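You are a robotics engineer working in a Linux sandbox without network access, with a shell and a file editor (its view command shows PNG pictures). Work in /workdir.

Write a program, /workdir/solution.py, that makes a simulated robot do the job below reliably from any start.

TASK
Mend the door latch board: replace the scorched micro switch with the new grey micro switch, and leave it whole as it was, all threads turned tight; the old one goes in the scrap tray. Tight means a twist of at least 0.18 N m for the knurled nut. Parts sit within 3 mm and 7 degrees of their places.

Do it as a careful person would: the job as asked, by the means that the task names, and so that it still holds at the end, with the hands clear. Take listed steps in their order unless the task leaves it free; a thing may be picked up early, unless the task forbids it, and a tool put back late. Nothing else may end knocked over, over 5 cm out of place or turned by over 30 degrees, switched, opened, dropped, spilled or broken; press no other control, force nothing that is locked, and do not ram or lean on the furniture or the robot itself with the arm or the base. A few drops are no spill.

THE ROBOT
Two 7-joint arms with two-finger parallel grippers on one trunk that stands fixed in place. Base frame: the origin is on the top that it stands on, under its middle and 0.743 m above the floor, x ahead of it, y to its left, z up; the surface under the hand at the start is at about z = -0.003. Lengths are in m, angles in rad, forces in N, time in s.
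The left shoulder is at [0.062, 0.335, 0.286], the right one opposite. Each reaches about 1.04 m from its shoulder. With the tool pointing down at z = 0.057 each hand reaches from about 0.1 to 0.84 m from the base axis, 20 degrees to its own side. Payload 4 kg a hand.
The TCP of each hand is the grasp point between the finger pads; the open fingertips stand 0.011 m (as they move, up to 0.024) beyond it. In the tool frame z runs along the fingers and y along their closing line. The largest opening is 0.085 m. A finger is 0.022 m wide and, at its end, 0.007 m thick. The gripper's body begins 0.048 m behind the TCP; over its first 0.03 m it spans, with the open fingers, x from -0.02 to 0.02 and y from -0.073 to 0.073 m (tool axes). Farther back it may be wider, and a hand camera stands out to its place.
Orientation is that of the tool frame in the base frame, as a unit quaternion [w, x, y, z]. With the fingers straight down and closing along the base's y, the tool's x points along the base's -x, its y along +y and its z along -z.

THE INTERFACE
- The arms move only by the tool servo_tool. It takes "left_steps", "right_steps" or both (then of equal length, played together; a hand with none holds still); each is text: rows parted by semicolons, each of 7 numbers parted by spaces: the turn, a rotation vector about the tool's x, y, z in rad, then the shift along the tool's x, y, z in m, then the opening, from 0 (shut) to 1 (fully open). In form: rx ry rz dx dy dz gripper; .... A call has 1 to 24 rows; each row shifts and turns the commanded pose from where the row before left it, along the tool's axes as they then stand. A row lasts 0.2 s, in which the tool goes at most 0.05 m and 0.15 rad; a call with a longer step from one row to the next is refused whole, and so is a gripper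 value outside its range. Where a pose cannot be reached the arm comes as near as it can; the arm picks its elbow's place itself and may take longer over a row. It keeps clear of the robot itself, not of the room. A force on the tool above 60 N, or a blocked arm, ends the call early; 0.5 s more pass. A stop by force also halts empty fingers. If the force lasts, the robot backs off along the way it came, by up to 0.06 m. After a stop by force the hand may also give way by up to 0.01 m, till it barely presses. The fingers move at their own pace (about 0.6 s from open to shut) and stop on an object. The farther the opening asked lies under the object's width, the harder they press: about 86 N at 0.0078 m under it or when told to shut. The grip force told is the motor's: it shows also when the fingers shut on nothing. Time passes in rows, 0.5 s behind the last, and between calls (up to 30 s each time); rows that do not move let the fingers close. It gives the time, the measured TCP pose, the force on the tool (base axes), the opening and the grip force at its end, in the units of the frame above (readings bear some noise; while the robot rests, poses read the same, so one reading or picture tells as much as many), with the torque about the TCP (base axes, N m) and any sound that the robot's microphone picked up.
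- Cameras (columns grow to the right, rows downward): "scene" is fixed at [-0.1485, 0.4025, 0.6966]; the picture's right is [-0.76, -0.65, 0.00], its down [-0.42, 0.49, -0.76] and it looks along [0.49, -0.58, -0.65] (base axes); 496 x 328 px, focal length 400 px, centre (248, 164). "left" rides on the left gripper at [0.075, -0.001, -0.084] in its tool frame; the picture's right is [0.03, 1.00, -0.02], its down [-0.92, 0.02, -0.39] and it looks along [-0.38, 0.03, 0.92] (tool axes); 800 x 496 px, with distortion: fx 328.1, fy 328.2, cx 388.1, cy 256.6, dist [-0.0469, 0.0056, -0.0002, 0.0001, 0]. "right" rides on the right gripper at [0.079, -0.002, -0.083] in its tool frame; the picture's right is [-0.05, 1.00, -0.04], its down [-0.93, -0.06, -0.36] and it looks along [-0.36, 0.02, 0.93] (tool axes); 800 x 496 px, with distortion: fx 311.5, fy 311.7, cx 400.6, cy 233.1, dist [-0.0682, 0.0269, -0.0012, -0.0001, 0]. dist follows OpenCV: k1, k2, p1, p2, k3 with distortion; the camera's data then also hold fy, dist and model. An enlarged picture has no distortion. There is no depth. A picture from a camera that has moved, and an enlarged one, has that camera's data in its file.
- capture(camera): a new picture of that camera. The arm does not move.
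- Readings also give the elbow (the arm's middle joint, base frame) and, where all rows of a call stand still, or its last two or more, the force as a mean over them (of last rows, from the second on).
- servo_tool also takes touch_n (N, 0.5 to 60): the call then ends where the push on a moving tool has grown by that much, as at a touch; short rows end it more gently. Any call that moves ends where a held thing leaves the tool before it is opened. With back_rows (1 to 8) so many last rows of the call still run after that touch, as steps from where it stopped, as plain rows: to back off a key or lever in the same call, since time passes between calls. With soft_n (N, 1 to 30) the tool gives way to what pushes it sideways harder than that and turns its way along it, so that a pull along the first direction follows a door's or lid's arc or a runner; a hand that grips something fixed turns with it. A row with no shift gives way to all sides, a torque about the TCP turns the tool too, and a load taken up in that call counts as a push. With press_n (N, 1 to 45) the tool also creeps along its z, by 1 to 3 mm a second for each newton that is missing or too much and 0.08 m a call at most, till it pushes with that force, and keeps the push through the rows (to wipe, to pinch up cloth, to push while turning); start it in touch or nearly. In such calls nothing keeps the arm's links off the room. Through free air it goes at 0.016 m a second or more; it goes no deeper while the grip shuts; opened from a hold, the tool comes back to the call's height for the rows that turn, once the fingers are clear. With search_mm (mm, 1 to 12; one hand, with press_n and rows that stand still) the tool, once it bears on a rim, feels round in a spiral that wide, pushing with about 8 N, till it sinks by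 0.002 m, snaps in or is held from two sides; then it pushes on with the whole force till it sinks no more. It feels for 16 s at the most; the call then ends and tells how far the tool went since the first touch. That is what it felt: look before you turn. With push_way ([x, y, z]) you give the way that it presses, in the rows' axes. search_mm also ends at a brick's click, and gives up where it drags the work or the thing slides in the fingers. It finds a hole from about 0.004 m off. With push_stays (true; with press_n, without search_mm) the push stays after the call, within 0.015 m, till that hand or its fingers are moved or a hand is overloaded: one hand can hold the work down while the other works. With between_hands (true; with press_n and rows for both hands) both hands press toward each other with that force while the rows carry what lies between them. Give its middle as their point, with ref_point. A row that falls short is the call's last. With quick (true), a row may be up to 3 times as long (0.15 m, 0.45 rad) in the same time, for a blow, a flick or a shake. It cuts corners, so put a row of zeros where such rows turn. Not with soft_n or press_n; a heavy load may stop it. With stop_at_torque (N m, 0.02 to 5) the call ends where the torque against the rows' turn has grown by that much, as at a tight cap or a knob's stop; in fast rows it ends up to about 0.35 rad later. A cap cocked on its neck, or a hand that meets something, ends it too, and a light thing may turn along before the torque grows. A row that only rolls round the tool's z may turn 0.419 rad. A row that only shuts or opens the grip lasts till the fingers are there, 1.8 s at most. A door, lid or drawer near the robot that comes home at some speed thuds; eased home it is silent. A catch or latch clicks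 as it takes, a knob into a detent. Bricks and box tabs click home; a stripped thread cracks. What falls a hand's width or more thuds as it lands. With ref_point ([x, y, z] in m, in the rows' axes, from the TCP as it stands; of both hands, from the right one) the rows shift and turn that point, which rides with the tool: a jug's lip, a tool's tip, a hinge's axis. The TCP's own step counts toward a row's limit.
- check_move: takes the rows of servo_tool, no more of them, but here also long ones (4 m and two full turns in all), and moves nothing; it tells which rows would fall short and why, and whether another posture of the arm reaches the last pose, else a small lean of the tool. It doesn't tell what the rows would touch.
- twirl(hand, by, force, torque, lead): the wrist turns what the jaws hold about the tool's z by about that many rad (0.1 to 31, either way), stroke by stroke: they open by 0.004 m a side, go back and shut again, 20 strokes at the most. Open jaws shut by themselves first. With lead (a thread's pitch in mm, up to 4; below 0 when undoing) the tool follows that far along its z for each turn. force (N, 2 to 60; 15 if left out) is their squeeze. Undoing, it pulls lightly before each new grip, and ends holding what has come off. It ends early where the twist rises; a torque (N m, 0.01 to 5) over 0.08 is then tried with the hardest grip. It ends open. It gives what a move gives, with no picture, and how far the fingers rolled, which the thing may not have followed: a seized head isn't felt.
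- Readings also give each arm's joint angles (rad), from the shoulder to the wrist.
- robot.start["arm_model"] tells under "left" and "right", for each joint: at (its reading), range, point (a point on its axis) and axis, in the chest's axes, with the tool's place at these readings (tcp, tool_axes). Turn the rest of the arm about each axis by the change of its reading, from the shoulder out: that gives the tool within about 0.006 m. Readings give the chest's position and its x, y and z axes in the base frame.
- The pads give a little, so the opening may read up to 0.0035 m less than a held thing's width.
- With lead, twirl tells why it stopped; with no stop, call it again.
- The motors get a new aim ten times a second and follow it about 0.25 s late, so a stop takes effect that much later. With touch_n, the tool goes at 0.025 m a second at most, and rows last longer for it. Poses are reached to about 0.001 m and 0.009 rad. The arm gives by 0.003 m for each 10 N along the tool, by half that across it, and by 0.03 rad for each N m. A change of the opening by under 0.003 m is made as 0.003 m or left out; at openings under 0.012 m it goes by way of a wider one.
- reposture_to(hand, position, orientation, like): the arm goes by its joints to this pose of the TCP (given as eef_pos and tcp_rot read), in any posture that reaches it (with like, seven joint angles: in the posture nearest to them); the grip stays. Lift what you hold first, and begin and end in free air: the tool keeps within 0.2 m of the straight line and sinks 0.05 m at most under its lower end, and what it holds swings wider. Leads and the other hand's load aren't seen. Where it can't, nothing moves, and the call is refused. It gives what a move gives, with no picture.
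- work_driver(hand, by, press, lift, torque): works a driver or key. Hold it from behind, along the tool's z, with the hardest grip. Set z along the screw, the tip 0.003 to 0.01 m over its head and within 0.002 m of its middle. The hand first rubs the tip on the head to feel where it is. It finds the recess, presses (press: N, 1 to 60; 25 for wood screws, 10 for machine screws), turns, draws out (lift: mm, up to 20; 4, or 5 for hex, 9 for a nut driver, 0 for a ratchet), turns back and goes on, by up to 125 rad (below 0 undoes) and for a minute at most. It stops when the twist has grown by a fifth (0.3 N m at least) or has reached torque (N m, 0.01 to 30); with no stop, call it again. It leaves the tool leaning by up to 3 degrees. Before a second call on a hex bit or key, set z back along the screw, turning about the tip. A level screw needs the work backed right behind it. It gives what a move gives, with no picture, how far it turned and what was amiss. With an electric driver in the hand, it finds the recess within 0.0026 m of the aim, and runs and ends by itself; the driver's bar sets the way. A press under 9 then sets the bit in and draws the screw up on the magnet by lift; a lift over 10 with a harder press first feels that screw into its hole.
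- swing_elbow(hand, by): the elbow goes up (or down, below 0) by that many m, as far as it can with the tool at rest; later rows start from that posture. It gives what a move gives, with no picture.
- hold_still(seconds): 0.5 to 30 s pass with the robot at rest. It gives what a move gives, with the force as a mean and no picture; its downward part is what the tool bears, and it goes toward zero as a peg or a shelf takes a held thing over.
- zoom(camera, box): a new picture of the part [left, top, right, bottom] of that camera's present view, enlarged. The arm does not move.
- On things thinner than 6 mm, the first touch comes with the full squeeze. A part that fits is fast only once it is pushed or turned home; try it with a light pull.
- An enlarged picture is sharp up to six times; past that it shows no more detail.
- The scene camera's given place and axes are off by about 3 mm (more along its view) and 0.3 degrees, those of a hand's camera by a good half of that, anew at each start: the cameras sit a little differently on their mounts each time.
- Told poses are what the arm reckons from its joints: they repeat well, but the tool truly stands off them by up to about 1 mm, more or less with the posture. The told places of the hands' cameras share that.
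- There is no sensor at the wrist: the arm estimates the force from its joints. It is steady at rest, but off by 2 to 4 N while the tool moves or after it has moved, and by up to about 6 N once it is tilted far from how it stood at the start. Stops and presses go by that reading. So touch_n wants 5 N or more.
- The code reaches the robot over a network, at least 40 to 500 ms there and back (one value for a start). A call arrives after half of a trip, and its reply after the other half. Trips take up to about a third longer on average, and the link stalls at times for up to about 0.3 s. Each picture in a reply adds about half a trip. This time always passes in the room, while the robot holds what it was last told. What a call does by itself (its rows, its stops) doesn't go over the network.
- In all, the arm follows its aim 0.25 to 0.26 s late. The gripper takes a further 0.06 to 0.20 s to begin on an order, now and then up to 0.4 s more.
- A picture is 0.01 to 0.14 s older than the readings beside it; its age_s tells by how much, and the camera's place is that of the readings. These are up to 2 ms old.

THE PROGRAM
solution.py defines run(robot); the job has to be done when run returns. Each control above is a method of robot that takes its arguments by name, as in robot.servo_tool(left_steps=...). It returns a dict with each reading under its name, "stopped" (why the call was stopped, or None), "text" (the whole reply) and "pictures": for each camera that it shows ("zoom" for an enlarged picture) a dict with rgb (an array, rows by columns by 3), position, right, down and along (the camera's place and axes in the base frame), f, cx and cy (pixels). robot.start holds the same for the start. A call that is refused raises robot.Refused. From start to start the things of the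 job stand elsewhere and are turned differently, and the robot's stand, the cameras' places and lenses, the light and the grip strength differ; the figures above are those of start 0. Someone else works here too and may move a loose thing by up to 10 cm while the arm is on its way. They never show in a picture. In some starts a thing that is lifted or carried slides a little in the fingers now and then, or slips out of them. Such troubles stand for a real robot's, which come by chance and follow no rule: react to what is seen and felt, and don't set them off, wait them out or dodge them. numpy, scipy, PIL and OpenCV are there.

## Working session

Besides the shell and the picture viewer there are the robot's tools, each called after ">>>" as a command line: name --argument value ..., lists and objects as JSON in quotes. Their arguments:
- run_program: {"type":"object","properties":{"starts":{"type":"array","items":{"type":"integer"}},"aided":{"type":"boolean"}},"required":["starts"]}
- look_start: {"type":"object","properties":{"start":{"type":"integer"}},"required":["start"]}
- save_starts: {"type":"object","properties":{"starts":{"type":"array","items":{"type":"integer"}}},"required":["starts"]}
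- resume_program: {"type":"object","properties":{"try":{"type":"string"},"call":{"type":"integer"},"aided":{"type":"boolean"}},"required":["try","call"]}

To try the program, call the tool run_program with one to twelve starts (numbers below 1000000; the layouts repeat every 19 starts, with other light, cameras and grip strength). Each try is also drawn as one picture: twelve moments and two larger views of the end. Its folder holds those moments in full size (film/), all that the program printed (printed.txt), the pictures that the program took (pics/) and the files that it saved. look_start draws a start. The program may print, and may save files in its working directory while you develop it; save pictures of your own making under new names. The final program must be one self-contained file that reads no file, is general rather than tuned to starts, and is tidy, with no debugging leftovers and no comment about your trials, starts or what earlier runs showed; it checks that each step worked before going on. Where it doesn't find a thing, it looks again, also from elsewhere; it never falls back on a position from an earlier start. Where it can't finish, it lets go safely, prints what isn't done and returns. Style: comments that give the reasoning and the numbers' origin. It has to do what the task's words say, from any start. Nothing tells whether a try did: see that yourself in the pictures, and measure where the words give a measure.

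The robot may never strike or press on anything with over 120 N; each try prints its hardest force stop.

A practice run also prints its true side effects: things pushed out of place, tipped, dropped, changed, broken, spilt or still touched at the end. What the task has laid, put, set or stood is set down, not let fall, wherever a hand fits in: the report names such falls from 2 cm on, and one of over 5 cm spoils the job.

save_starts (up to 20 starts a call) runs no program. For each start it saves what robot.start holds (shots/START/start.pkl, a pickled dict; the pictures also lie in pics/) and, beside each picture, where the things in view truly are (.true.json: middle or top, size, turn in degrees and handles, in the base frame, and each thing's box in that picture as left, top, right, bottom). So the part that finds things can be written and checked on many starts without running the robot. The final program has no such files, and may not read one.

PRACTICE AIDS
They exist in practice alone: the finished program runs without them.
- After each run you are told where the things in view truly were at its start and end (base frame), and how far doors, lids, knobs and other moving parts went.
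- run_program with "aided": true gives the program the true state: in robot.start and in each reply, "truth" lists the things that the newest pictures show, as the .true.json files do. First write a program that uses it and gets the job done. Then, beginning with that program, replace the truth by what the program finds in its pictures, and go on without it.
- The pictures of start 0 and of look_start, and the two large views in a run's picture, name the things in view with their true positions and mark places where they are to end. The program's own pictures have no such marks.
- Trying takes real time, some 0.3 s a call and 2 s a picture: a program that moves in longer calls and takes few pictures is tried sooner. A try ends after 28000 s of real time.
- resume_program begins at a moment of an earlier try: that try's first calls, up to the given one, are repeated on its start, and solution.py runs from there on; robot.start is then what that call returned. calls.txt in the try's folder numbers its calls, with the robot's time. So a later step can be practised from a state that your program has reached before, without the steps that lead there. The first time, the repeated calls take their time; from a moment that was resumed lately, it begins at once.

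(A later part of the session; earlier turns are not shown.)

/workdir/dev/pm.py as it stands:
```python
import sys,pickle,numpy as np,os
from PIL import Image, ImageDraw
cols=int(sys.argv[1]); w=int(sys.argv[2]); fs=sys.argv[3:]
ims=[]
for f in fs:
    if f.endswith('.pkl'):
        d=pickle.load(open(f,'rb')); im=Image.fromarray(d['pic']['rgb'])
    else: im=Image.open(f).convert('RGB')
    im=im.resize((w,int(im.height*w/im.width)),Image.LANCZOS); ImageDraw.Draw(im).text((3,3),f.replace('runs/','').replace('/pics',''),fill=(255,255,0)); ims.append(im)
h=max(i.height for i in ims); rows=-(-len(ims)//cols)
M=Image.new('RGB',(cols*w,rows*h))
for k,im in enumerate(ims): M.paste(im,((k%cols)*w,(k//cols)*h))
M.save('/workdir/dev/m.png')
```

```bash
cd /workdir && grep -nE "DROPPED|recogn|comb|SETB|glow" runs/023_start113/log.txt | cut -c1-220 | head -70; echo; grep -nE "DROPPED|recogn|comb|SETB|glow" runs/023_start105/log.txt | cut -c1-200 | head -40
```

```text
24:    glow [105.7 20.75 44.16]
27:    recognise scrap tray score 1.00 [0.248 0.161 -0.001] [1 1 0.62 0.62] ERR [-0.6 0.7 -0.4] yaw 99.1/-81.0 tilt 0.0/0
30:    recognise new switch score 0.97 [0.117 -0.202 0] [0.97 0.41 0.62] ERR [-0.1 1 1.2] yaw -109.8/-110.0 tilt 0.0/0
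254:    DROPPED keeper bar [0.114 -0.132 0.102]
255:    SETBACK Trouble('drop keeper bar') attempt><lambda>>put_aside>park>go_over>_follow2
264:    comb keeper bar score 0.78 [0.179 -0.132 0.007] ERR [-6.8 -1 -0.2] yaw 99.2/-81.0 tilt 105.3/100
265:    comb keeper bar score 0.61 [0.163 -0.074 0.008] ERR [-9.3 58.9 1.5] yaw -81.1/-81.0 tilt 98.1/100
266:    comb keeper bar score 0.89 [0.168 -0.128 0.022] ERR [-4.4 5.6 15.9] yaw -80.8/-81.0 tilt 97.2/100
269:    comb2 keeper bar score 0.75 [0.171 -0.127 0.006] [0.75 0.73 0.56 0.56 0.41 0.41] ERR [-0.7 6.1 -0.2] yaw -81.0/-81.0 tilt 99.1/100
282:    DROPPED scorched switch [0.251 0.145 0.11]
283:    SETBACK Trouble('drop scorched switch') attempt>scrap_scorched>scrap>go_over>_follow2
291:    comb scorched switch score 0.93 [0.243 0.173 0.007] ERR [0.1 1.4 -3.6] yaw -171.7/114.0 tilt 89.4/90
295:    comb2 scorched switch score 0.64 [0.243 0.172 0.012] [0.64 0.61 0.47] ERR [-0 1.1 1.6] yaw 137.1/114.0 tilt 85.1/90
301:    recognise nothing scorched switch [0.259 -0.47 0.006]
302:    recognise nothing scorched switch [0.253 -0.273 0.006]
303:    recognise nothing scorched switch [0.113 -0.376 0.006]
308:    recognise nothing scorched switch [0.112 -0.378 0.006]
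331:    comb scorched switch score 0.41 [0.215 0.004 0.009] ERR [13.3 64.8 -10.5] yaw -97.9/-175.0 tilt 91.5/0
337:    comb scorched switch score 0.42 [0.022 0.31 0.012] ERR [-228.8 133.9 4.1] yaw -0.2/114.0 tilt 95.8/90
338:    comb scorched switch score 0.46 [0.013 0.319 0.007] ERR [-228 145.7 -3.7] yaw 92.4/114.0 tilt 84.2/90
339:    comb scorched switch score 0.48 [0.102 0.294 0.009] ERR [-144.5 122.9 -4.2] yaw 124.8/114.0 tilt 89.8/90
359:    comb scorched switch score 0.41 [-0.017 -0.026 0.009] ERR [-139.1 178.6 1.5] yaw -56.3/-110.0 tilt 105.1/0
360:    comb scorched switch score 0.61 [0.048 -0.014 0.009] ERR [-160.9 47.9 -12.3] yaw 154.4/-175.0 tilt 89.9/0
361:    comb scorched switch score 0.42 [-0.041 -0.01 0.013] ERR [-162 195.2 13.2] yaw 30.6/-110.0 tilt 88.8/0
362:    comb scorched switch score 0.51 [0.041 -0.004 0.009] ERR [-161.4 46.3 -10.8] yaw 163.5/-175.0 tilt 89.8/0
369:    SETBACK Lost('the scorched switch was not found') attempt>recover>find
377:    comb scorched switch score 0.98 [0.244 0.173 0.007] ERR [0.3 1.2 -3.4] yaw -175.7/114.0 tilt 89.3/90
381:    comb2 scorched switch score 0.76 [0.243 0.173 0.013] [0.76 0.78 0.45 0.54] ERR [-0.1 1.8 1.9] yaw 92.4/114.0 tilt 89.3/90
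436:    SETBACK Trouble('the fingers met something over the keeper bar') attempt><lambda>>fit_in>take
444:    comb keeper bar score 0.99 [0.171 -0.135 0.007] ERR [-0.8 -1.4 0.7] yaw -81.1/-81.0 tilt 99.5/100
448:    comb2 keeper bar score 0.99 [0.171 -0.133 0.006] [0.99 0.99 0.54 0.52 0.49 0.51 0.46 0.46] ERR [-1 0.3 0.1] yaw 99.0/-81.0 tilt 99.6/100
454:    SETBACK Trouble('the fingers met something over the keeper bar') attempt><lambda>>fit_in>take
462:    comb keeper bar score 0.97 [0.173 -0.136 0.007] ERR [0.6 -2.6 0.9] yaw 99.0/-81.0 tilt 99.1/100
465:    comb2 keeper bar score 0.93 [0.172 -0.134 0.008] [0.92 0.93 0.4 0.66 0.67] ERR [0.5 -1.2 1.8] yaw -81.0/-81.0 tilt 98.1/100
472:    SETBACK Trouble('the fingers met something over the keeper bar') attempt><lambda>>fit_in>take
481:    comb keeper bar score 0.99 [0.171 -0.132 0.008] ERR [-0.5 0.6 1.4] yaw 98.9/-81.0 tilt 99.2/100
484:    comb2 keeper bar score 0.79 [0.172 -0.133 0.005] [0.78 0.79 0.48 0.48 0.51 0.51] ERR [-0.4 0.2 -1.5] yaw 98.9/-81.0 tilt 99.9/100
490:    SETBACK Trouble('the fingers met something over the keeper bar') attempt><lambda>>fit_in>take
500:    comb keeper bar score 0.99 [0.171 -0.134 0.006] ERR [-0.9 -0.6 -0] yaw -81.0/-81.0 tilt 99.5/100
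504:    comb2 keeper bar score 0.93 [0.171 -0.133 0.01] [0.93 0.92 0.48 0.46 0.45 0.45] ERR [-0.9 0.4 3.5] yaw -81.2/-81.0 tilt 98.8/100
510:    SETBACK Trouble('the fingers met something over the keeper bar') attempt><lambda>>fit_in>take
519:    comb keeper bar score 0.98 [0.172 -0.135 0.007] ERR [-0.4 -1.8 0.7] yaw 99.0/-81.0 tilt 99.4/100
523:    comb2 keeper bar score 0.92 [0.171 -0.133 0.008] [0.92 0.92 0.47 0.47 0.45 0.45] ERR [-0.7 0.5 1.8] yaw 99.0/-81.0 tilt 99.2/100
529:    SETBACK Trouble('the fingers met something over the keeper bar') attempt><lambda>>fit_in>take
537:    comb keeper bar score 0.98 [0.172 -0.136 0.007] ERR [-0.4 -2.7 0.6] yaw 99.0/-81.0 tilt 99.3/100
542:    comb2 keeper bar score 0.57 [0.171 -0.133 0.018] [0.57 0.57 0.56] ERR [-0.5 0.3 12.9] yaw 99.0/-81.0 tilt 89.9/100
564:    comb keeper bar score 0.98 [0.175 -0.135 0.022] ERR [2.6 -2.3 15.4] yaw -80.6/-81.0 tilt 104.8/100
568:    comb2 keeper bar score 0.93 [0.173 -0.139 0.006] [0.93 0.93 0.67 0.67] ERR [1.1 -6 0.1] yaw -81.1/-81.0 tilt 98.8/100
574:    SETBACK Trouble('the fingers met something over the keeper bar') attempt><lambda>>fit_in>take
585:    comb keeper bar score 0.98 [0.171 -0.131 0.007] ERR [-1.3 1.6 0.7] yaw 98.9/-81.0 tilt 99.6/100
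589:    comb2 keeper bar score 0.69 [0.171 -0.133 0.006] [0.69 0.69 0.4] ERR [-0.7 0.5 -0.4] yaw 98.6/-81.0 tilt 99.4/100
595:    SETBACK Trouble('the fingers met something over the keeper bar') attempt><lambda>>fit_in>take
603:    comb keeper bar score 0.99 [0.172 -0.133 0.008] ERR [-0 0.3 1.4] yaw 99.1/-81.0 tilt 99.6/100
606:    comb2 keeper bar score 0.79 [0.172 -0.133 0.004] [0.78 0.79 0.43 0.4] ERR [-0.2 0.5 -1.9] yaw -81.2/-81.0 tilt 99.0/100
612:    SETBACK Trouble('the fingers met something over the keeper bar') attempt><lambda>>fit_in>take

25:    glow [119 29.43 55.72]
28:    recognise scrap tray score 0.86 [0.305 0.226 -0.007] [0.86 0.86 0.75 0.75] ERR [1.2 -0.4 -0.4] yaw 79.6/-100.0 tilt 0.0/0
31:    recognise new switch score 0.77 [0.32 0.057 -0.006] [0.77 0.5 0.65] ERR [0.2 -0.5 0.2] yaw 88.4/90.0 tilt 0.0/0
106:    DROPPED first nut [0.24 0.12 0.054]
107:    SETBACK Trouble('drop first nut') attempt><lambda>>put_aside>park>go_over>_follow2
113:    recognise first nut score 0.94 [0.165 0.224 -0.007] [0.93 0.93 0.94 0.93 0.56 0.59 0.57 0.57] ERR [0.3 -0.7 -0] yaw -0.0/-45.0 tilt 0.0/0
189:    DROPPED second nut [0.192 -0.121 0.102]
190:    SETBACK Trouble('drop second nut') attempt><lambda>>put_aside>park>go_over>_follow2
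196:    recognise second nut score 0.88 [0.187 -0.102 0.004] [0.88 0.87 0.42 0.43 0.44 0.44 0.5 0.52 0.45 0.43] ERR [0.5 -0 -1.4] yaw -176.5/-87.0 tilt 90.0/90
250:    DROPPED new switch [0.301 0.032 0.102]
251:    SETBACK Trouble('drop new switch') attempt><lambda>>fit_in>go_over>_follow2
259:    comb new switch score 0.56 [0.299 -0.002 0.006] ERR [-9.6 -18.7 0.4] yaw 4.3/17.0 tilt 88.4/84
260:    comb new switch score 0.41 [0.271 -0.01 0.015] ERR [26.9 -5.7 3.2] yaw -19.6/-176.0 tilt 94.2/0
261:    comb new switch score 0.59 [0.248 0.065 0.003] ERR [5.3 60.4 -11.5] yaw 44.9/-176.0 tilt 97.4/0
262:    comb new switch score 0.49 [0.46 0.014 0.001] ERR [149.8 -5.7 -9.4] yaw 96.9/17.0 tilt 99.9/84
263:    comb new switch score 0.45 [0.447 -0.018 0.002] ERR [146 -31.9 -12.4] yaw -108.9/17.0 tilt 170.3/84
264:    comb new switch score 0.60 [0.429 0.081 0.003] ERR [121.6 58.9 -9] yaw -55.8/17.0 tilt 96.3/84
267:    comb2 new switch score 0.41 [0.436 0.07 0.024] [0.41] ERR [135.8 58 15.3] yaw -69.0/17.0 tilt 83.7/84
276:    recognise nothing new switch [0.111 -0.379 -0]
284:    recognise nothing new switch [0.11 0.379 -0]
285:    recognise nothing new switch [-0.013 0.371 -0]
309:    comb new switch score 0.57 [0.227 0.013 0.017] ERR [-17.6 16.8 3.4] yaw 147.3/-176.0 tilt 83.8/0
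310:    comb new switch score 0.61 [0.144 -0.013 0.004] ERR [-89.9 -17.1 -11.7] yaw 70.6/-176.0 tilt 101.6/0
311:    comb new switch score 0.46 [0.264 -0.153 0.003] ERR [21.5 -59.9 -11.9] yaw -152.9/-176.0 tilt 100.9/0
312:    comb new switch score 0.49 [0.251 0.068 0.003] ERR [8 63.6 -12.4] yaw 4.0/-176.0 tilt 101.4/0
313:    comb new switch score 0.41 [0.144 -0.005 0.003] ERR [-90.7 -8.7 -12.1] yaw 70.6/-176.0 tilt 102.0/0
327:    comb new switch score 0.51 [0.097 -0.291 0.002] ERR [-144.9 -198.9 -11.7] yaw -153.2/-176.0 tilt 94.0/0
328:    comb new switch score 0.64 [0.249 -0.149 0.003] ERR [6.3 -55.9 -7.9] yaw -21.9/-176.0 tilt 65.9/0
329:    comb new switch score 0.48 [0.107 -0.295 0.002] ERR [-134.2 -211.2 -12.5] yaw 102.1/-176.0 tilt 104.0/0
338:    comb new switch score 0.40 [0.268 -0.151 0.003] ERR [17.9 -62.6 -14.4] yaw 4.9/-176.0 tilt 171.3/0
339:    comb new switch score 0.45 [0.417 -0.03 0.003] ERR [115.9 -41.5 -7.8] yaw -32.5/17.0 tilt 87.2/84
340:    comb new switch score 0.62 [0.263 -0.14 0.003] ERR [13.7 -57 -10.9] yaw -171.1/-176.0 tilt 84.8/0
341:    comb new switch score 0.49 [0.293 -0.013 0.018] ERR [-15.8 -26.9 5.8] yaw -144.6/17.0 tilt 94.4/84
342:    comb new switch score 0.48 [0.426 -0.027 0.002] ERR [125.3 -38.8 -7.8] yaw -54.7/17.0 tilt 87.3/84
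343:    comb new switch score 0.42 [0.226 0.015 0.018] ERR [-14.7 10.2 0.9] yaw 94.6/-176.0 tilt 168.7/0
344:    comb new switch score 0.48 [0.467 0.036 0.003] ERR [167 13.7 -8.3] yaw -25.4/17.0 tilt 89.7/84
353:    comb new switch score 0.54 [0.291 0.045 0.003] ERR [-18.1 32 -8.2] yaw 112.0/17.0 tilt 87.3/84
354:    comb new switch score 0.51 [0.43 0.078 0.003] ERR [122.5 56.5 -9.1] yaw -94.6/17.0 tilt 89.2/84
355:    comb new switch score 0.55 [0.435 0.079 0.001] ERR [135.1 57.5 -9.2] yaw -98.5/17.0 tilt 93.1/84
358:    comb2 new switch score 0.48 [0.428 0.078 0.011] [0.48] ERR [120.3 56.2 -0.8] yaw -86.8/17.0 tilt 91.3/84
```

```bash
cd /workdir && sed -n 425,470p runs/023_start113/log.txt | cut -c1-240; ls runs/023_start113/*.jpg | tail -40 | head -20; ls runs/023_start105/*.jpg | sed -n 25,45p
```

```text
    sight new switch score 0.91 [0.214 -0.1 0.014] [-0.4 -0.27 0.09] ERR [-0.4 -0.5 -0.8] yaw -174.5/-175.0 tilt 0.3/0
    go_over 75 135 cost 0.008848 gap [0.063 0.099] route gap [0.037 0.099] top 0.125 [0.404 -1.303 0.125 0.577 0.082 -0.126]
498 t1091 servo l 12 1.00  [167.2 -59.6 125] F [0.8 0.3 1.4] Tz -0.08 w 0.0851 0.1 q3,7 [-2.63 -0.3] el [0.02 0.15 0.66] 
    sight sound switch score 1.00 [0.21 -0.054 0.014] [-0.38 -0.05 -0.09] ERR [-0.2 0.4 -0.9] yaw -174.4/-175.0 tilt 0.6/0
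    sight sound switch score 0.98 [0.218 -0.144 0.014] [0.03 -0.04 -0.21] ERR [-0.8 0.5 -1] yaw -175.0/-175.0 tilt 0.5/0
    sight new switch score 0.99 [0.214 -0.1 0.015] [0.33 0.38 0.19] ERR [-0.1 0 -0.6] yaw -174.8/-175.0 tilt 0.9/0
    go_over 3 18 cost 48.97 gap [0.028 0.083] route gap [0.037 0.088] top 0.125 [0.437 -1.31 0.056 -0.104 0 -0]
504 t1098 servo l 12 0.22  [173.1 -92.4 56] F [0.4 0.5 1.2] Tz 0.13 w 0.0191 0.0 q3,7 [-2.69 0.57] el [0.04 0.06 0.61] 
    sight keeper bar score 0.84 [0.171 -0.127 0.007] [-0.5 -0.14 1.21] ERR [-1.2 6 1] yaw -81.0/-81.0 tilt 99.1/100
506 t1100 servo l 2 0.22  [172.3 -92.1 47.1] F [-0.2 0.1 1.4] Tz 0.14 w 0.0191 0.2 q3,7 [-2.69 0.58] el [0.05 0.06 0.6] 
507 t1102 servo l 7 0.22 {'touch_n': 8} [172.5 -91.9 38.6] F [-0.3 0.8 3] Tz 0.2 w 0.0191 0.1 q3,7 [-2.67 0.62] el [0.04 0.05 0.6] ['TOUCH']
    SETBACK Trouble('the fingers met something over the keeper bar') attempt><lambda>>fit_in>take
508 t1104 servo l 3 0.22  [172.6 -92.2 38.6] F [-0.3 0.3 1.9] Tz 0.18 w 0.0191 0.0 q3,7 [-2.67 0.62] el [0.04 0.05 0.6] 
509 t1106 servo l 2 0.36  [172.2 -92.3 38.6] F [-2.8 -0.5 0.5] Tz -0.01 w 0.0313 0.1 q3,7 [-2.67 0.62] el [0.04 0.05 0.6] 
510 t1107 servo l 4 0.36  [172.4 -92 68.9] F [-0.6 0.3 0.7] Tz -0.04 w 0.0313 0.1 q3,7 [-2.62 0.59] el [0.03 0.07 0.61] 
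    go_over 60 135 cost 0.05312 gap [0.144 0.1] route gap [0.037 0.1] top 0.205 [0.409 -1.338 0.205 0.005 0.001 -0.15]
512 t1110 servo l 9 1.00  [154.7 -68.1 204.8] F [-0.2 -0.9 1] Tz 0.02 w 0.0851 0.1 q3,7 [-2.44 0.36] el [0.01 0.2 0.68] 
    go_over 90 135 cost 0.1273 gap [0.122 0.083] route gap [0.122 0.083] top 0.205 [0.442 -1.453 0.165 1.12 0.135 -0.065]
515 t1115 servo l 14 1.00  [112.3 -108.5 165.1] F [0.9 1.2 2.8] Tz 0.13 w 0.0851 0.0 q3,7 [-2.23 -0.72] el [-0.07 0.14 0.63] 
    comb keeper bar score 0.99 [0.171 -0.135 0.007] ERR [-0.8 -1.4 0.7] yaw -81.1/-81.0 tilt 99.5/100
518 t1148 swing l 1  {'by': 0.2} [112.2 -108.9 165.1] F [1.6 1.2 1.4] Tz -0.08 w 0.0851 0.0 q3,7 [-2.68 -1.02] el [-0 0.15 0.66] 
    go_over 75 135 cost 0.1411 gap [0.079 0.064] route gap [0.079 0.064] top 0.1651 [0.504 -1.427 0.125 0.562 0.08 -0.127]
520 t1152 servo l 9 1.00  [131.9 -169 125] F [0.5 1.8 2] Tz 0.07 w 0.0851 0.0 q3,7 [-2.66 -0.29] el [-0 0.09 0.63] 
    comb2 keeper bar score 0.99 [0.171 -0.133 0.006] [0.99 0.99 0.54 0.52 0.49 0.51 0.46 0.46] ERR [-1 0.3 0.1] yaw 99.0/-81.0 tilt 99.6/100
    go_over 3 18 cost 46 gap [0.029 0.086] route gap [0.037 0.063] top 0.125 [0.443 -1.314 0.057 -0.1 0 -0]
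524 t1157 servo l 11 0.22  [171.9 -97.4 56.3] F [0.5 0.1 2] Tz 0.08 w 0.0196 0.0 q3,7 [-2.66 0.58] el [0.04 0.06 0.61] 
    sight keeper bar score 0.93 [0.172 -0.134 0.007] [1.24 -1.52 0.8] ERR [0.2 -1.2 0.9] yaw -81.0/-81.0 tilt 99.6/100
526 t1159 servo l 2 0.22  [174.3 -99.5 46.8] F [0 -0.2 2.5] Tz 0.13 w 0.0196 0.0 q3,7 [-2.67 0.6] el [0.04 0.05 0.6] 
527 t1161 servo l 7 0.22 {'touch_n': 8} [172.7 -99.9 38.7] F [-0.8 1 2.3] Tz 0.0 w 0.0196 0.0 q3,7 [-2.68 0.61] el [0.04 0.04 0.6] ['TOUCH']
    SETBACK Trouble('the fingers met something over the keeper bar') attempt><lambda>>fit_in>take
528 t1163 servo l 3 0.22  [173.1 -99.9 38.6] F [-1.3 1.6 1.8] Tz 0.02 w 0.0196 0.1 q3,7 [-2.68 0.61] el [0.04 0.05 0.59] 
529 t1164 servo l 2 0.37  [172.9 -100.3 39.2] F [-1.4 -0.5 2.1] Tz -0.05 w 0.0315 0.0 q3,7 [-2.68 0.61] el [0.04 0.04 0.6] 
530 t1166 servo l 5 0.37  [173.5 -100.3 68.5] F [-0.5 1.3 0.1] Tz 0.04 w 0.0315 0.1 q3,7 [-2.63 0.58] el [0.04 0.06 0.61] 
    go_over 0 135 cost 0.2852 gap [0.103 0.139] route gap [0.037 0.099] top 0.205 [0.505 -1.221 0.205 -2.113 -0.129 0.077]
532 t1172 servo l 24 1.00  [233.2 -144.3 205.1] F [-0.7 1 1.4] Tz 0.08 w 0.0849 0.0 q3,7 [-2.63 2.51] el [0.09 0.07 0.62] 
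    go_over 0 135 cost 0.3461 gap [0.082 0.139] route gap [0.082 0.139] top 0.2051 [0.505 -1.221 0.165 -2.113 -0.129 0.077]
535 t1176 servo l 5 1.00  [232.6 -143.9 165.1] F [0.2 1.1 1.6] Tz 0.03 w 0.0849 0.0 q3,7 [-2.63 2.54] el [0.09 0.06 0.61] 
    comb keeper bar score 0.97 [0.173 -0.136 0.007] ERR [0.6 -2.6 0.9] yaw 99.0/-81.0 tilt 99.1/100
    go_over 45 135 cost 0.09444 gap [0.061 0.119] route gap [0.061 0.105] top 0.1651 [0.503 -1.239 0.125 -0.555 -0.079 -0.127]
539 t1212 servo l 18 1.00  [223.5 -145.1 124.4] F [0.5 0.4 2.1] Tz 0.12 w 0.0849 0.1 q3,7 [-2.3 1.28] el [0.02 0.05 0.6] 
    comb2 keeper bar score 0.93 [0.172 -0.134 0.008] [0.92 0.93 0.4 0.66 0.67] ERR [0.5 -1.2 1.8] yaw -81.0/-81.0 tilt 98.1/100
542 t1216 swing l 1  {'by': 0.2} [223.5 -144.9 124.6] F [0.4 1 1.1] Tz -0.15 w 0.0849 0.0 q3,7 [-2.91 0.92] el [0.11 0.1 0.64] 
    go_over 3 18 cost 52.43 gap [0.03 0.096] route gap [0.036 0.096] top 0.1246 [0.479 -1.319 0.058 -0.096 0 -0]
544 t1220 servo l 10 0.22  [179.5 -133.1 58] F [1.1 0.9 0.7] Tz 0.08 w 0.0196 0.1 q3,7 [-2.62 0.57] el [0.04 0.04 0.59] 
    sight keeper bar score 0.87 [0.172 -0.133 0.006] [-0.71 1.69 -1.69] ERR [-0.2 0.6 0.2] yaw -80.9/-81.0 tilt 98.1/100
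546 t1222 servo l 2 0.22  [178.9 -131.6 46.8] F [1.1 1.3 1.6] Tz 0.05 w 0.0196 0.1 q3,7 [-2.63 0.59] el [0.04 0.03 0.58] 
runs/023_start113/o459_sight_scorched_switch.jpg
runs/023_start113/o465_held_scorched_switch.jpg
runs/023_start113/o469_sight_scrap_tray.jpg
runs/023_start113/o470_held_scorched_switch.jpg
runs/023_start113/o476_sight_scorched_switch.jpg
runs/023_start113/o480_sight_new_switch.jpg
runs/023_start113/o486_held_new_switch.jpg
runs/023_start113/o489_board_near_new_switch.jpg
runs/023_start113/o490_held_new_switch.jpg
runs/023_start113/o496_sight_new_switch.jpg
runs/023_start113/o500_sight_sound_switch.jpg
runs/023_start113/o501_sight_sound_switch.jpg
runs/023_start113/o502_sight_new_switch.jpg
runs/023_start113/o505_sight_keeper_bar.jpg
runs/023_start113/o517_comb_keeper_bar.jpg
runs/023_start113/o522_comb2_keeper_bar.jpg
runs/023_start113/o525_sight_keeper_bar.jpg
runs/023_start113/o537_comb_keeper_bar.jpg
runs/023_start113/o541_comb2_keeper_bar.jpg
runs/023_start113/o545_sight_keeper_bar.jpg
runs/023_start105/o236_held_scorched_switch.jpg
runs/023_start105/o239_sight_scrap_tray.jpg
runs/023_start105/o240_held_scorched_switch.jpg
runs/023_start105/o246_sight_scorched_switch.jpg
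runs/023_start105/o249_sight_new_switch.jpg
runs/023_start105/o255_held_new_switch.jpg
runs/023_start105/o270_comb_new_switch.jpg
runs/023_start105/o272_comb_new_switch.jpg
runs/023_start105/o273_comb_new_switch.jpg
runs/023_start105/o277_comb_new_switch.jpg
runs/023_start105/o279_comb_new_switch.jpg
runs/023_start105/o280_comb_new_switch.jpg
runs/023_start105/o285_comb2_new_switch.jpg
runs/023_start105/o346_comb_new_switch.jpg
runs/023_start105/o352_comb_new_switch.jpg
runs/023_start105/o353_comb_new_switch.jpg
runs/023_start105/o354_comb_new_switch.jpg
runs/023_start105/o355_comb_new_switch.jpg
runs/023_start105/o385_comb_new_switch.jpg
runs/023_start105/o386_comb_new_switch.jpg
runs/023_start105/o388_comb_new_switch.jpg
```

```bash
cd /workdir && python3 dev/pm.py 2 800 runs/023_start113/o522_comb2_keeper_bar.jpg runs/023_start113/o541_comb2_keeper_bar.jpg runs/023_start105/o270_comb_new_switch.jpg runs/023_start105/o272_comb_new_switch.jpg
```

```text
(no output)
```

View /workdir/dev/m.png

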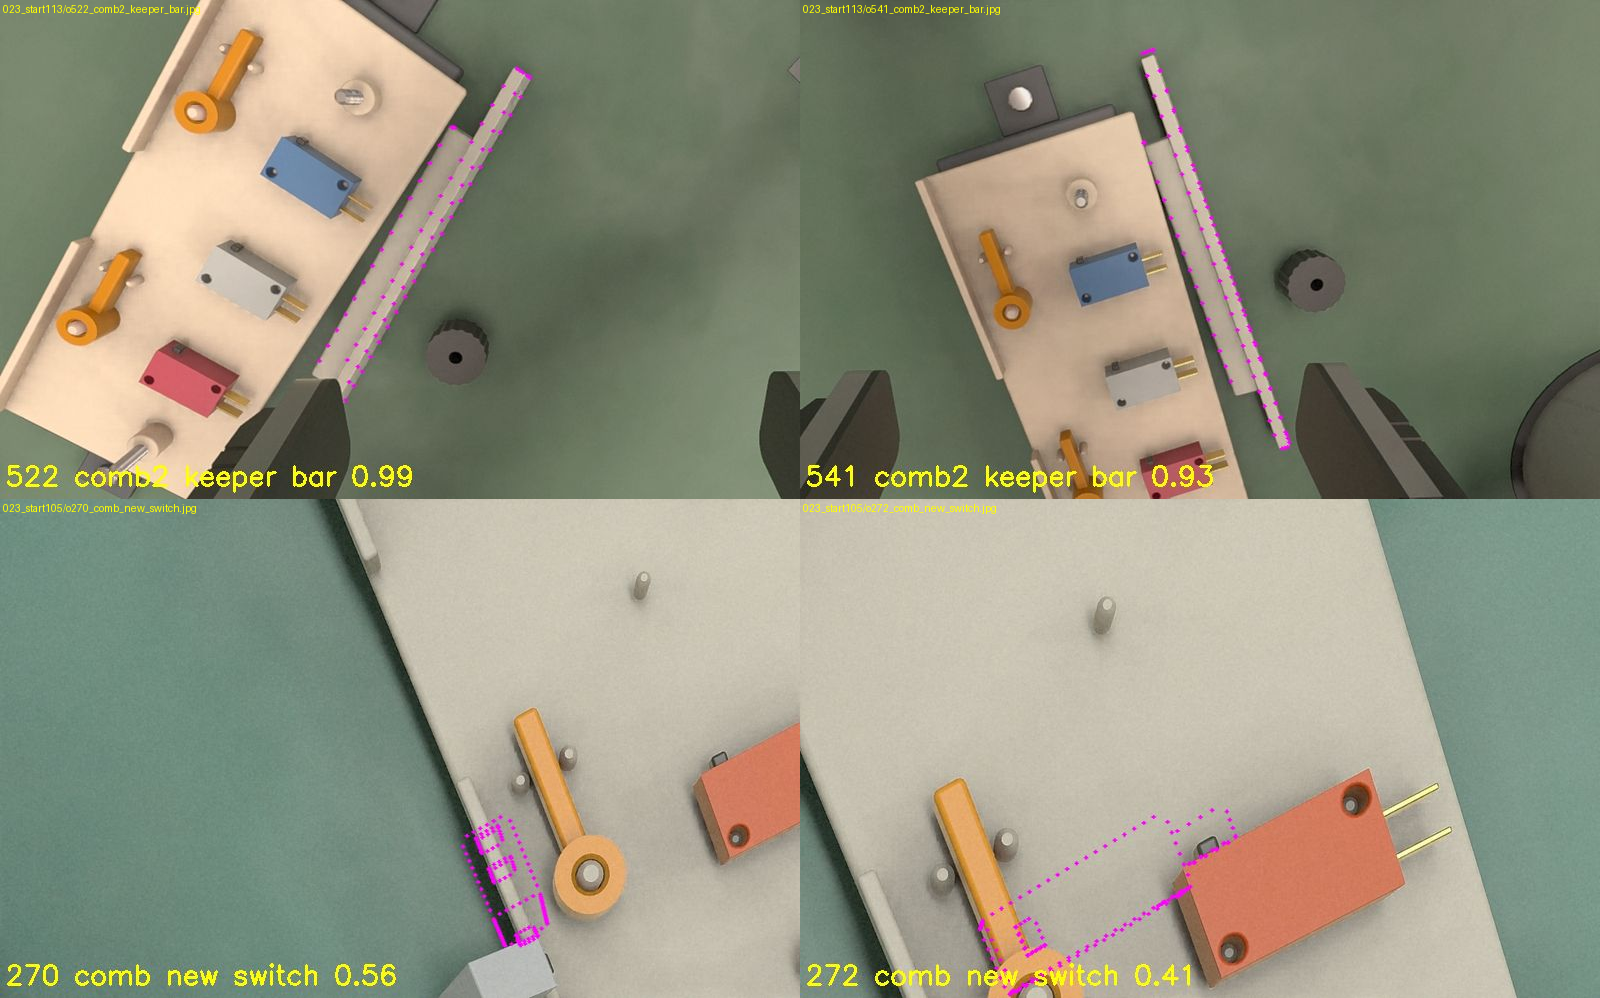

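```bash
cd /workdir && grep -nE "DROPPED|recogn|comb|SETB|home cost|sight first|held first|lowered" runs/023_start100/log.txt | cut -c1-200 | tail -42; echo; grep -nE "DROPPED|recogn|comb|SETB" runs/023_start107/log.txt | cut -c1-170 | sed -n 8,50p
```

```text
459:    comb2 first nut score 0.72 [0.102 -0.066 0.018] [0.75 0.78 0.77 0.76 0.72 0.72 0.7 0.69] ERR [-0.2 0.4 0.9] yaw 98.8/-172.0 tilt 178.8/180
464:    sight first nut score 0.69 [0.102 -0.066 0.017] [0.29 -0.31 -0.3] ERR [0.1 0 0.6] yaw 100.5/-172.0 tilt 178.8/180
470:    held first nut score 0.79 [0.102 -0.066 0.046] [0.14 -0.03 0.91] [0 -0.04 0] ERR [-0.7 -0 0.4] yaw -11.9/-172.0 tilt 178.4/180
471:    home cost inf
474:    held first nut score 0.77 [0.26 -0.04 0.046] [-0.32 -0 0.41] [0 -0 -0] ERR [-0.5 -0 -0] yaw 58.8/-101.0 tilt 179.4/178
479:    lowered [-0.427 -0.354 0.109]
482:    sight first nut score 0.82 [0.26 -0.04 0.016] [0.1 0.73 0.1] ERR [-0.3 0.4 -0.4] yaw 58.9/-101.0 tilt 180.0/180
486:    sight first nut score 0.80 [0.259 -0.04 0.017] [-0.18 -0.34 0.32] ERR [-0.5 0.1 -0.1] yaw 58.9/-101.0 tilt 180.0/180
492:    held first nut score 0.75 [0.26 -0.04 0.046] [0.16 0.03 0.59] [0 -0.03 -0] ERR [-0.2 0.1 -0] yaw 36.6/-102.0 tilt 177.9/180
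493:    home cost inf
496:    held first nut score 0.73 [0.26 -0.04 0.046] [0.01 -0.02 0.07] [0 -0 0] ERR [-1 -0.2 -0.5] yaw 58.9/-87.0 tilt 179.5/178
501:    lowered [0.282 -0.181 0.296]
504:    sight first nut score 0.78 [0.26 -0.04 0.017] [0.01 0.25 0.37] 
507:    sight first nut score 0.79 [0.26 -0.04 0.017] [0.09 0.1 0.09] 
513:    held first nut score 0.76 [0.26 -0.04 0.046] [-0 0.02 0.59] [0 -0.03 0] ERR [-0.9 -1 0.1] yaw 58.8/-87.0 tilt 178.0/180
514:    home cost inf
518:    held first nut score 0.71 [0.259 -0.059 0.046] [-0.17 0.02 0.24] [0 -0 0] ERR [0.4 0.9 -0.9] yaw -121.1/93.0 tilt 180.0/178
523:    lowered [-0.447 -0.199 0.234]
526:    sight first nut score 0.76 [0.259 -0.061 0.016] [-0.16 -0.31 -0.03] ERR [-0.6 0.5 -0.5] yaw -121.1/93.0 tilt 180.0/180
530:    sight first nut score 0.79 [0.259 -0.061 0.017] [-0.36 -0.6 0.81] ERR [-1 -0.1 0.3] yaw -121.1/93.0 tilt 180.0/180
536:    held first nut score 0.87 [0.259 -0.061 0.045] [-0.13 -0.12 0.67] [-0 -0.01 -0] ERR [-1 -0.5 -0.3] yaw 59.3/93.0 tilt 179.5/180
537:    home cost inf
541:    held first nut score 0.78 [0.28 -0.031 0.041] [-0.18 0.06 0.23] [0 0.01 -0] ERR [-0.4 0 -0.8] yaw -49.3/-3.0 tilt 91.5/91
546:    lowered [0.038 -0.108 -0.002]
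549:    sight first nut score 0.78 [0.276 -0.031 0.012] [-3.92 0.33 -0.18] ERR [-0.9 0.2 -0.3] yaw 88.8/-1.0 tilt 90.0/90
550:    SETBACK Trouble('no grasp of the first nut suits its place') attempt><lambda>>fit_in
557:    sight first nut score 0.88 [0.277 -0.031 0.012] [0.27 0.51 0.35] ERR [-0.6 0.7 0] yaw 89.0/-1.0 tilt 90.0/90
563:    held first nut score 0.82 [0.277 -0.031 0.04] [0.29 -0.03 -0.42] [0 -0 -0] ERR [-0.2 0.9 0.5] yaw -97.8/-1.0 tilt 90.2/90
564:    home cost inf
569:    held first nut score 0.86 [0.26 -0.04 0.028] [0.21 -0 -0.12] [0 0.01 0] ERR [-0.1 -0.2 -0.8] yaw 28.7/11.0 tilt 0.6/1
574:    lowered [-0.154 -0.157 1.141]
577:    sight first nut score 0.88 [0.26 -0.04 -0.001] [0.38 0.19 0.08] 
581:    sight first nut score 0.92 [0.26 -0.04 -0.001] [0.28 -0.15 0.36] 
587:    held first nut score 0.83 [0.26 -0.04 0.028] [-0.4 -0.07 0.11] [-0 -0 -0] 
588:    home cost 0.5
592:    held first nut score 0.94 [0.159 -0.11 0.069] [0.11 0.04 -0.1] [-0 0 0] 
596:    lowered [0.017 -0.318 -0.231]
599:    sight first nut score 0.92 [0.16 -0.111 0.037] [-0.2 0.21 -0.72] 
609:    home cost 0.5
618:    lowered [0.104 0.238 -0.16]
631:    comb scorched switch score 0.90 [0.243 0.081 0.013] 
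634:    comb2 scorched switch score 0.96 [0.243 0.081 0.015] [0.96 0.43 0.67 0.96 0.4 0.51] 

224:    comb keeper bar score 0.92 [0.362 0.147 0.014] ERR [-4 1.2 -0.2] yaw -176.2/-176.0 tilt 173.4/0
227:    comb2 keeper bar score 0.73 [0.366 0.146 0.007] [0.62 0.63 0.59 0.59 0.73 0.73] ERR [0 0.7 -7.4] yaw -176.1/-176.0 tilt 175.0/0
241:    DROPPED scorched switch [0.616 0.058 0.109]
242:    SETBACK Trouble('drop scorched switch') attempt>scrap_scorched>scrap>go_over>_follow2
250:    comb scorched switch score 0.80 [0.626 0.053 0.002] ERR [0.1 1 -1.4] yaw -38.6/-38.0 tilt 4.3/0
251:    comb scorched switch score 0.50 [0.535 0.055 0.013] ERR [-6 1.4 12.2] yaw 175.5/175.0 tilt 90.0/0
252:    comb scorched switch score 0.46 [0.465 0.066 0.009] ERR [61.7 -37.4 -12.5] yaw 71.8/96.0 tilt 95.4/0
253:    comb scorched switch score 0.46 [0.555 -0.074 0.009] ERR [13.9 -130.2 2.8] yaw 119.8/175.0 tilt 95.1/0
256:    comb2 scorched switch score 0.85 [0.626 0.053 0.003] [0.83 0.85 0.52 0.45] ERR [-0 0.9 -0.4] yaw -38.1/-38.0 tilt 0.6/0
286:    recognise new switch score 0.79 [0.526 0.115 0] [0.79 0.43 0.41 0.59] ERR [0.1 1 -0.2] yaw 175.0/175.0 tilt 0.0/0
340:    SETBACK Trouble('the keeper bar slipped out of the fingers') attempt><lambda>>fit_in>roll_over>sight_held
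349:    comb keeper bar score 0.69 [0.351 0.111 0.014] ERR [-109.9 91.1 -17.1] yaw -174.8/-66.0 tilt 170.2/12
350:    comb keeper bar score 0.44 [0.357 0.049 0.023] ERR [-102 23.2 -3.9] yaw 8.4/-66.0 tilt 114.6/12
351:    comb keeper bar score 0.51 [0.406 0.117 0.014] ERR [-53.1 98 -17.1] yaw 6.7/-66.0 tilt 175.8/12
354:    comb2 keeper bar score 0.40 [0.348 0.117 0.016] [0.4] ERR [-111.3 90.8 -6.8] yaw 5.9/-66.0 tilt 81.5/12
357:    comb2 keeper bar score 0.43 [0.407 0.117 0.013] [0.43 0.42] ERR [-53 96.9 -18.3] yaw 5.9/-66.0 tilt 172.0/12
360:    comb2 keeper bar score 0.41 [0.359 0.033 0.014] [0.41] ERR [-101.6 21 -11.8] yaw -174.4/-66.0 tilt 102.6/12
382:    comb keeper bar score 0.54 [0.358 0.035 0.022] ERR [-102.6 22.9 -4.7] yaw -173.7/-66.0 tilt 115.2/12
383:    comb keeper bar score 0.50 [0.304 0.113 0.008] ERR [-155.3 86.7 -17.2] yaw 6.0/-66.0 tilt 96.2/12
384:    comb keeper bar score 0.54 [0.452 0.046 0.014] ERR [-7.9 28.4 -16.9] yaw -66.8/-66.0 tilt 166.5/12
387:    comb2 keeper bar score 0.47 [0.45 0.045 0.028] [0.47] ERR [-10.9 26.7 -3.4] yaw -66.0/-66.0 tilt 169.4/12
390:    comb2 keeper bar score 0.49 [0.358 0.034 0.012] [0.49 0.42] ERR [-102.4 22.3 -14] yaw 6.4/-66.0 tilt 102.6/12
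395:    comb keeper bar score 0.53 [0.61 0.1 0.008] ERR [148.7 86.9 -20] yaw -167.4/-66.0 tilt 120.0/12
396:    comb keeper bar score 0.68 [0.68 -0.074 0.014] ERR [221.2 -95.8 -16.6] yaw -75.3/-66.0 tilt 158.5/12
397:    comb keeper bar score 0.43 [0.668 0.112 0.008] ERR [207.4 99.3 -20.1] yaw -169.0/-66.0 tilt 120.6/12
398:    comb keeper bar score 0.67 [0.507 -0.064 0.008] ERR [48.6 -89.6 -15.2] yaw -167.6/-66.0 tilt 81.2/12
403:    comb2 keeper bar score 0.71 [0.502 -0.068 -0] [0.49 0.49 0.71 0.71] ERR [43.5 -93.9 -23.1] yaw 13.1/-66.0 tilt 80.0/12
411:    comb keeper bar score 0.69 [0.474 -0.011 0.014] ERR [13.8 -28.9 -16.9] yaw 113.4/-66.0 tilt 174.8/12
412:    comb keeper bar score 0.64 [0.348 -0.118 0.008] ERR [-110.5 -144 -15.8] yaw 11.9/-66.0 tilt 86.0/12
413:    comb keeper bar score 0.79 [0.456 0.031 0.014] ERR [-4.7 11.6 -16.9] yaw -66.4/-66.0 tilt 176.1/12
414:    comb keeper bar score 0.60 [0.562 -0.126 0.014] ERR [102.3 -145.1 -17] yaw 2.6/-66.0 tilt 179.7/12
415:    comb keeper bar score 0.75 [0.528 -0.128 0.014] ERR [68 -146.7 -17.3] yaw -177.0/-66.0 tilt 176.4/12
416:    comb keeper bar score 0.63 [0.348 -0.161 0.008] ERR [-113.4 -173 -17.3] yaw 12.2/-66.0 tilt 99.6/12
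417:    comb keeper bar score 0.57 [0.372 0.034 0.015] ERR [-87.6 14.7 -2.1] yaw 7.1/-66.0 tilt 3.4/12
418:    comb keeper bar score 0.41 [0.589 -0.132 -0] ERR [128.9 -151.1 -17.2] yaw 176.8/-66.0 tilt 2.1/12
419:    comb keeper bar score 0.45 [0.645 0.011 -0] ERR [185 -7.8 -17.1] yaw -168.1/-66.0 tilt 0.6/12
422:    comb2 keeper bar score 0.69 [0.461 0.02 0.014] [0.62 0.64 0.65 0.69] ERR [0.5 -0.4 -3.3] yaw -66.3/-66.0 tilt 9.2/12
430:    SETBACK Trouble('the fingers missed the keeper bar') attempt><lambda>>fit_in>take>close_on
439:    comb keeper bar score 0.89 [0.457 0.026 0.014] ERR [-2.5 6.6 -17.1] yaw 113.7/-66.0 tilt 176.0/12
442:    comb2 keeper bar score 0.53 [0.459 0.023 0.003] [0.4 0.59 0.58 0.53 0.53] ERR [-1.7 3.8 -13.9] yaw -66.6/-66.0 tilt 3.8/12
463:    comb keeper bar score 0.64 [0.353 0.116 0.023] ERR [-105.8 90.3 -2.1] yaw 5.8/-66.0 tilt 96.3/12
464:    comb keeper bar score 0.60 [0.444 0.045 0.007] ERR [-8.8 28.7 -17.2] yaw 108.8/-66.0 tilt 95.5/12
467:    comb2 keeper bar score 0.44 [0.359 0.038 0.022] [0.44 0.42 0.43] ERR [-101.7 25.8 -4.9] yaw -174.1/-66.0 tilt 116.5/12
```

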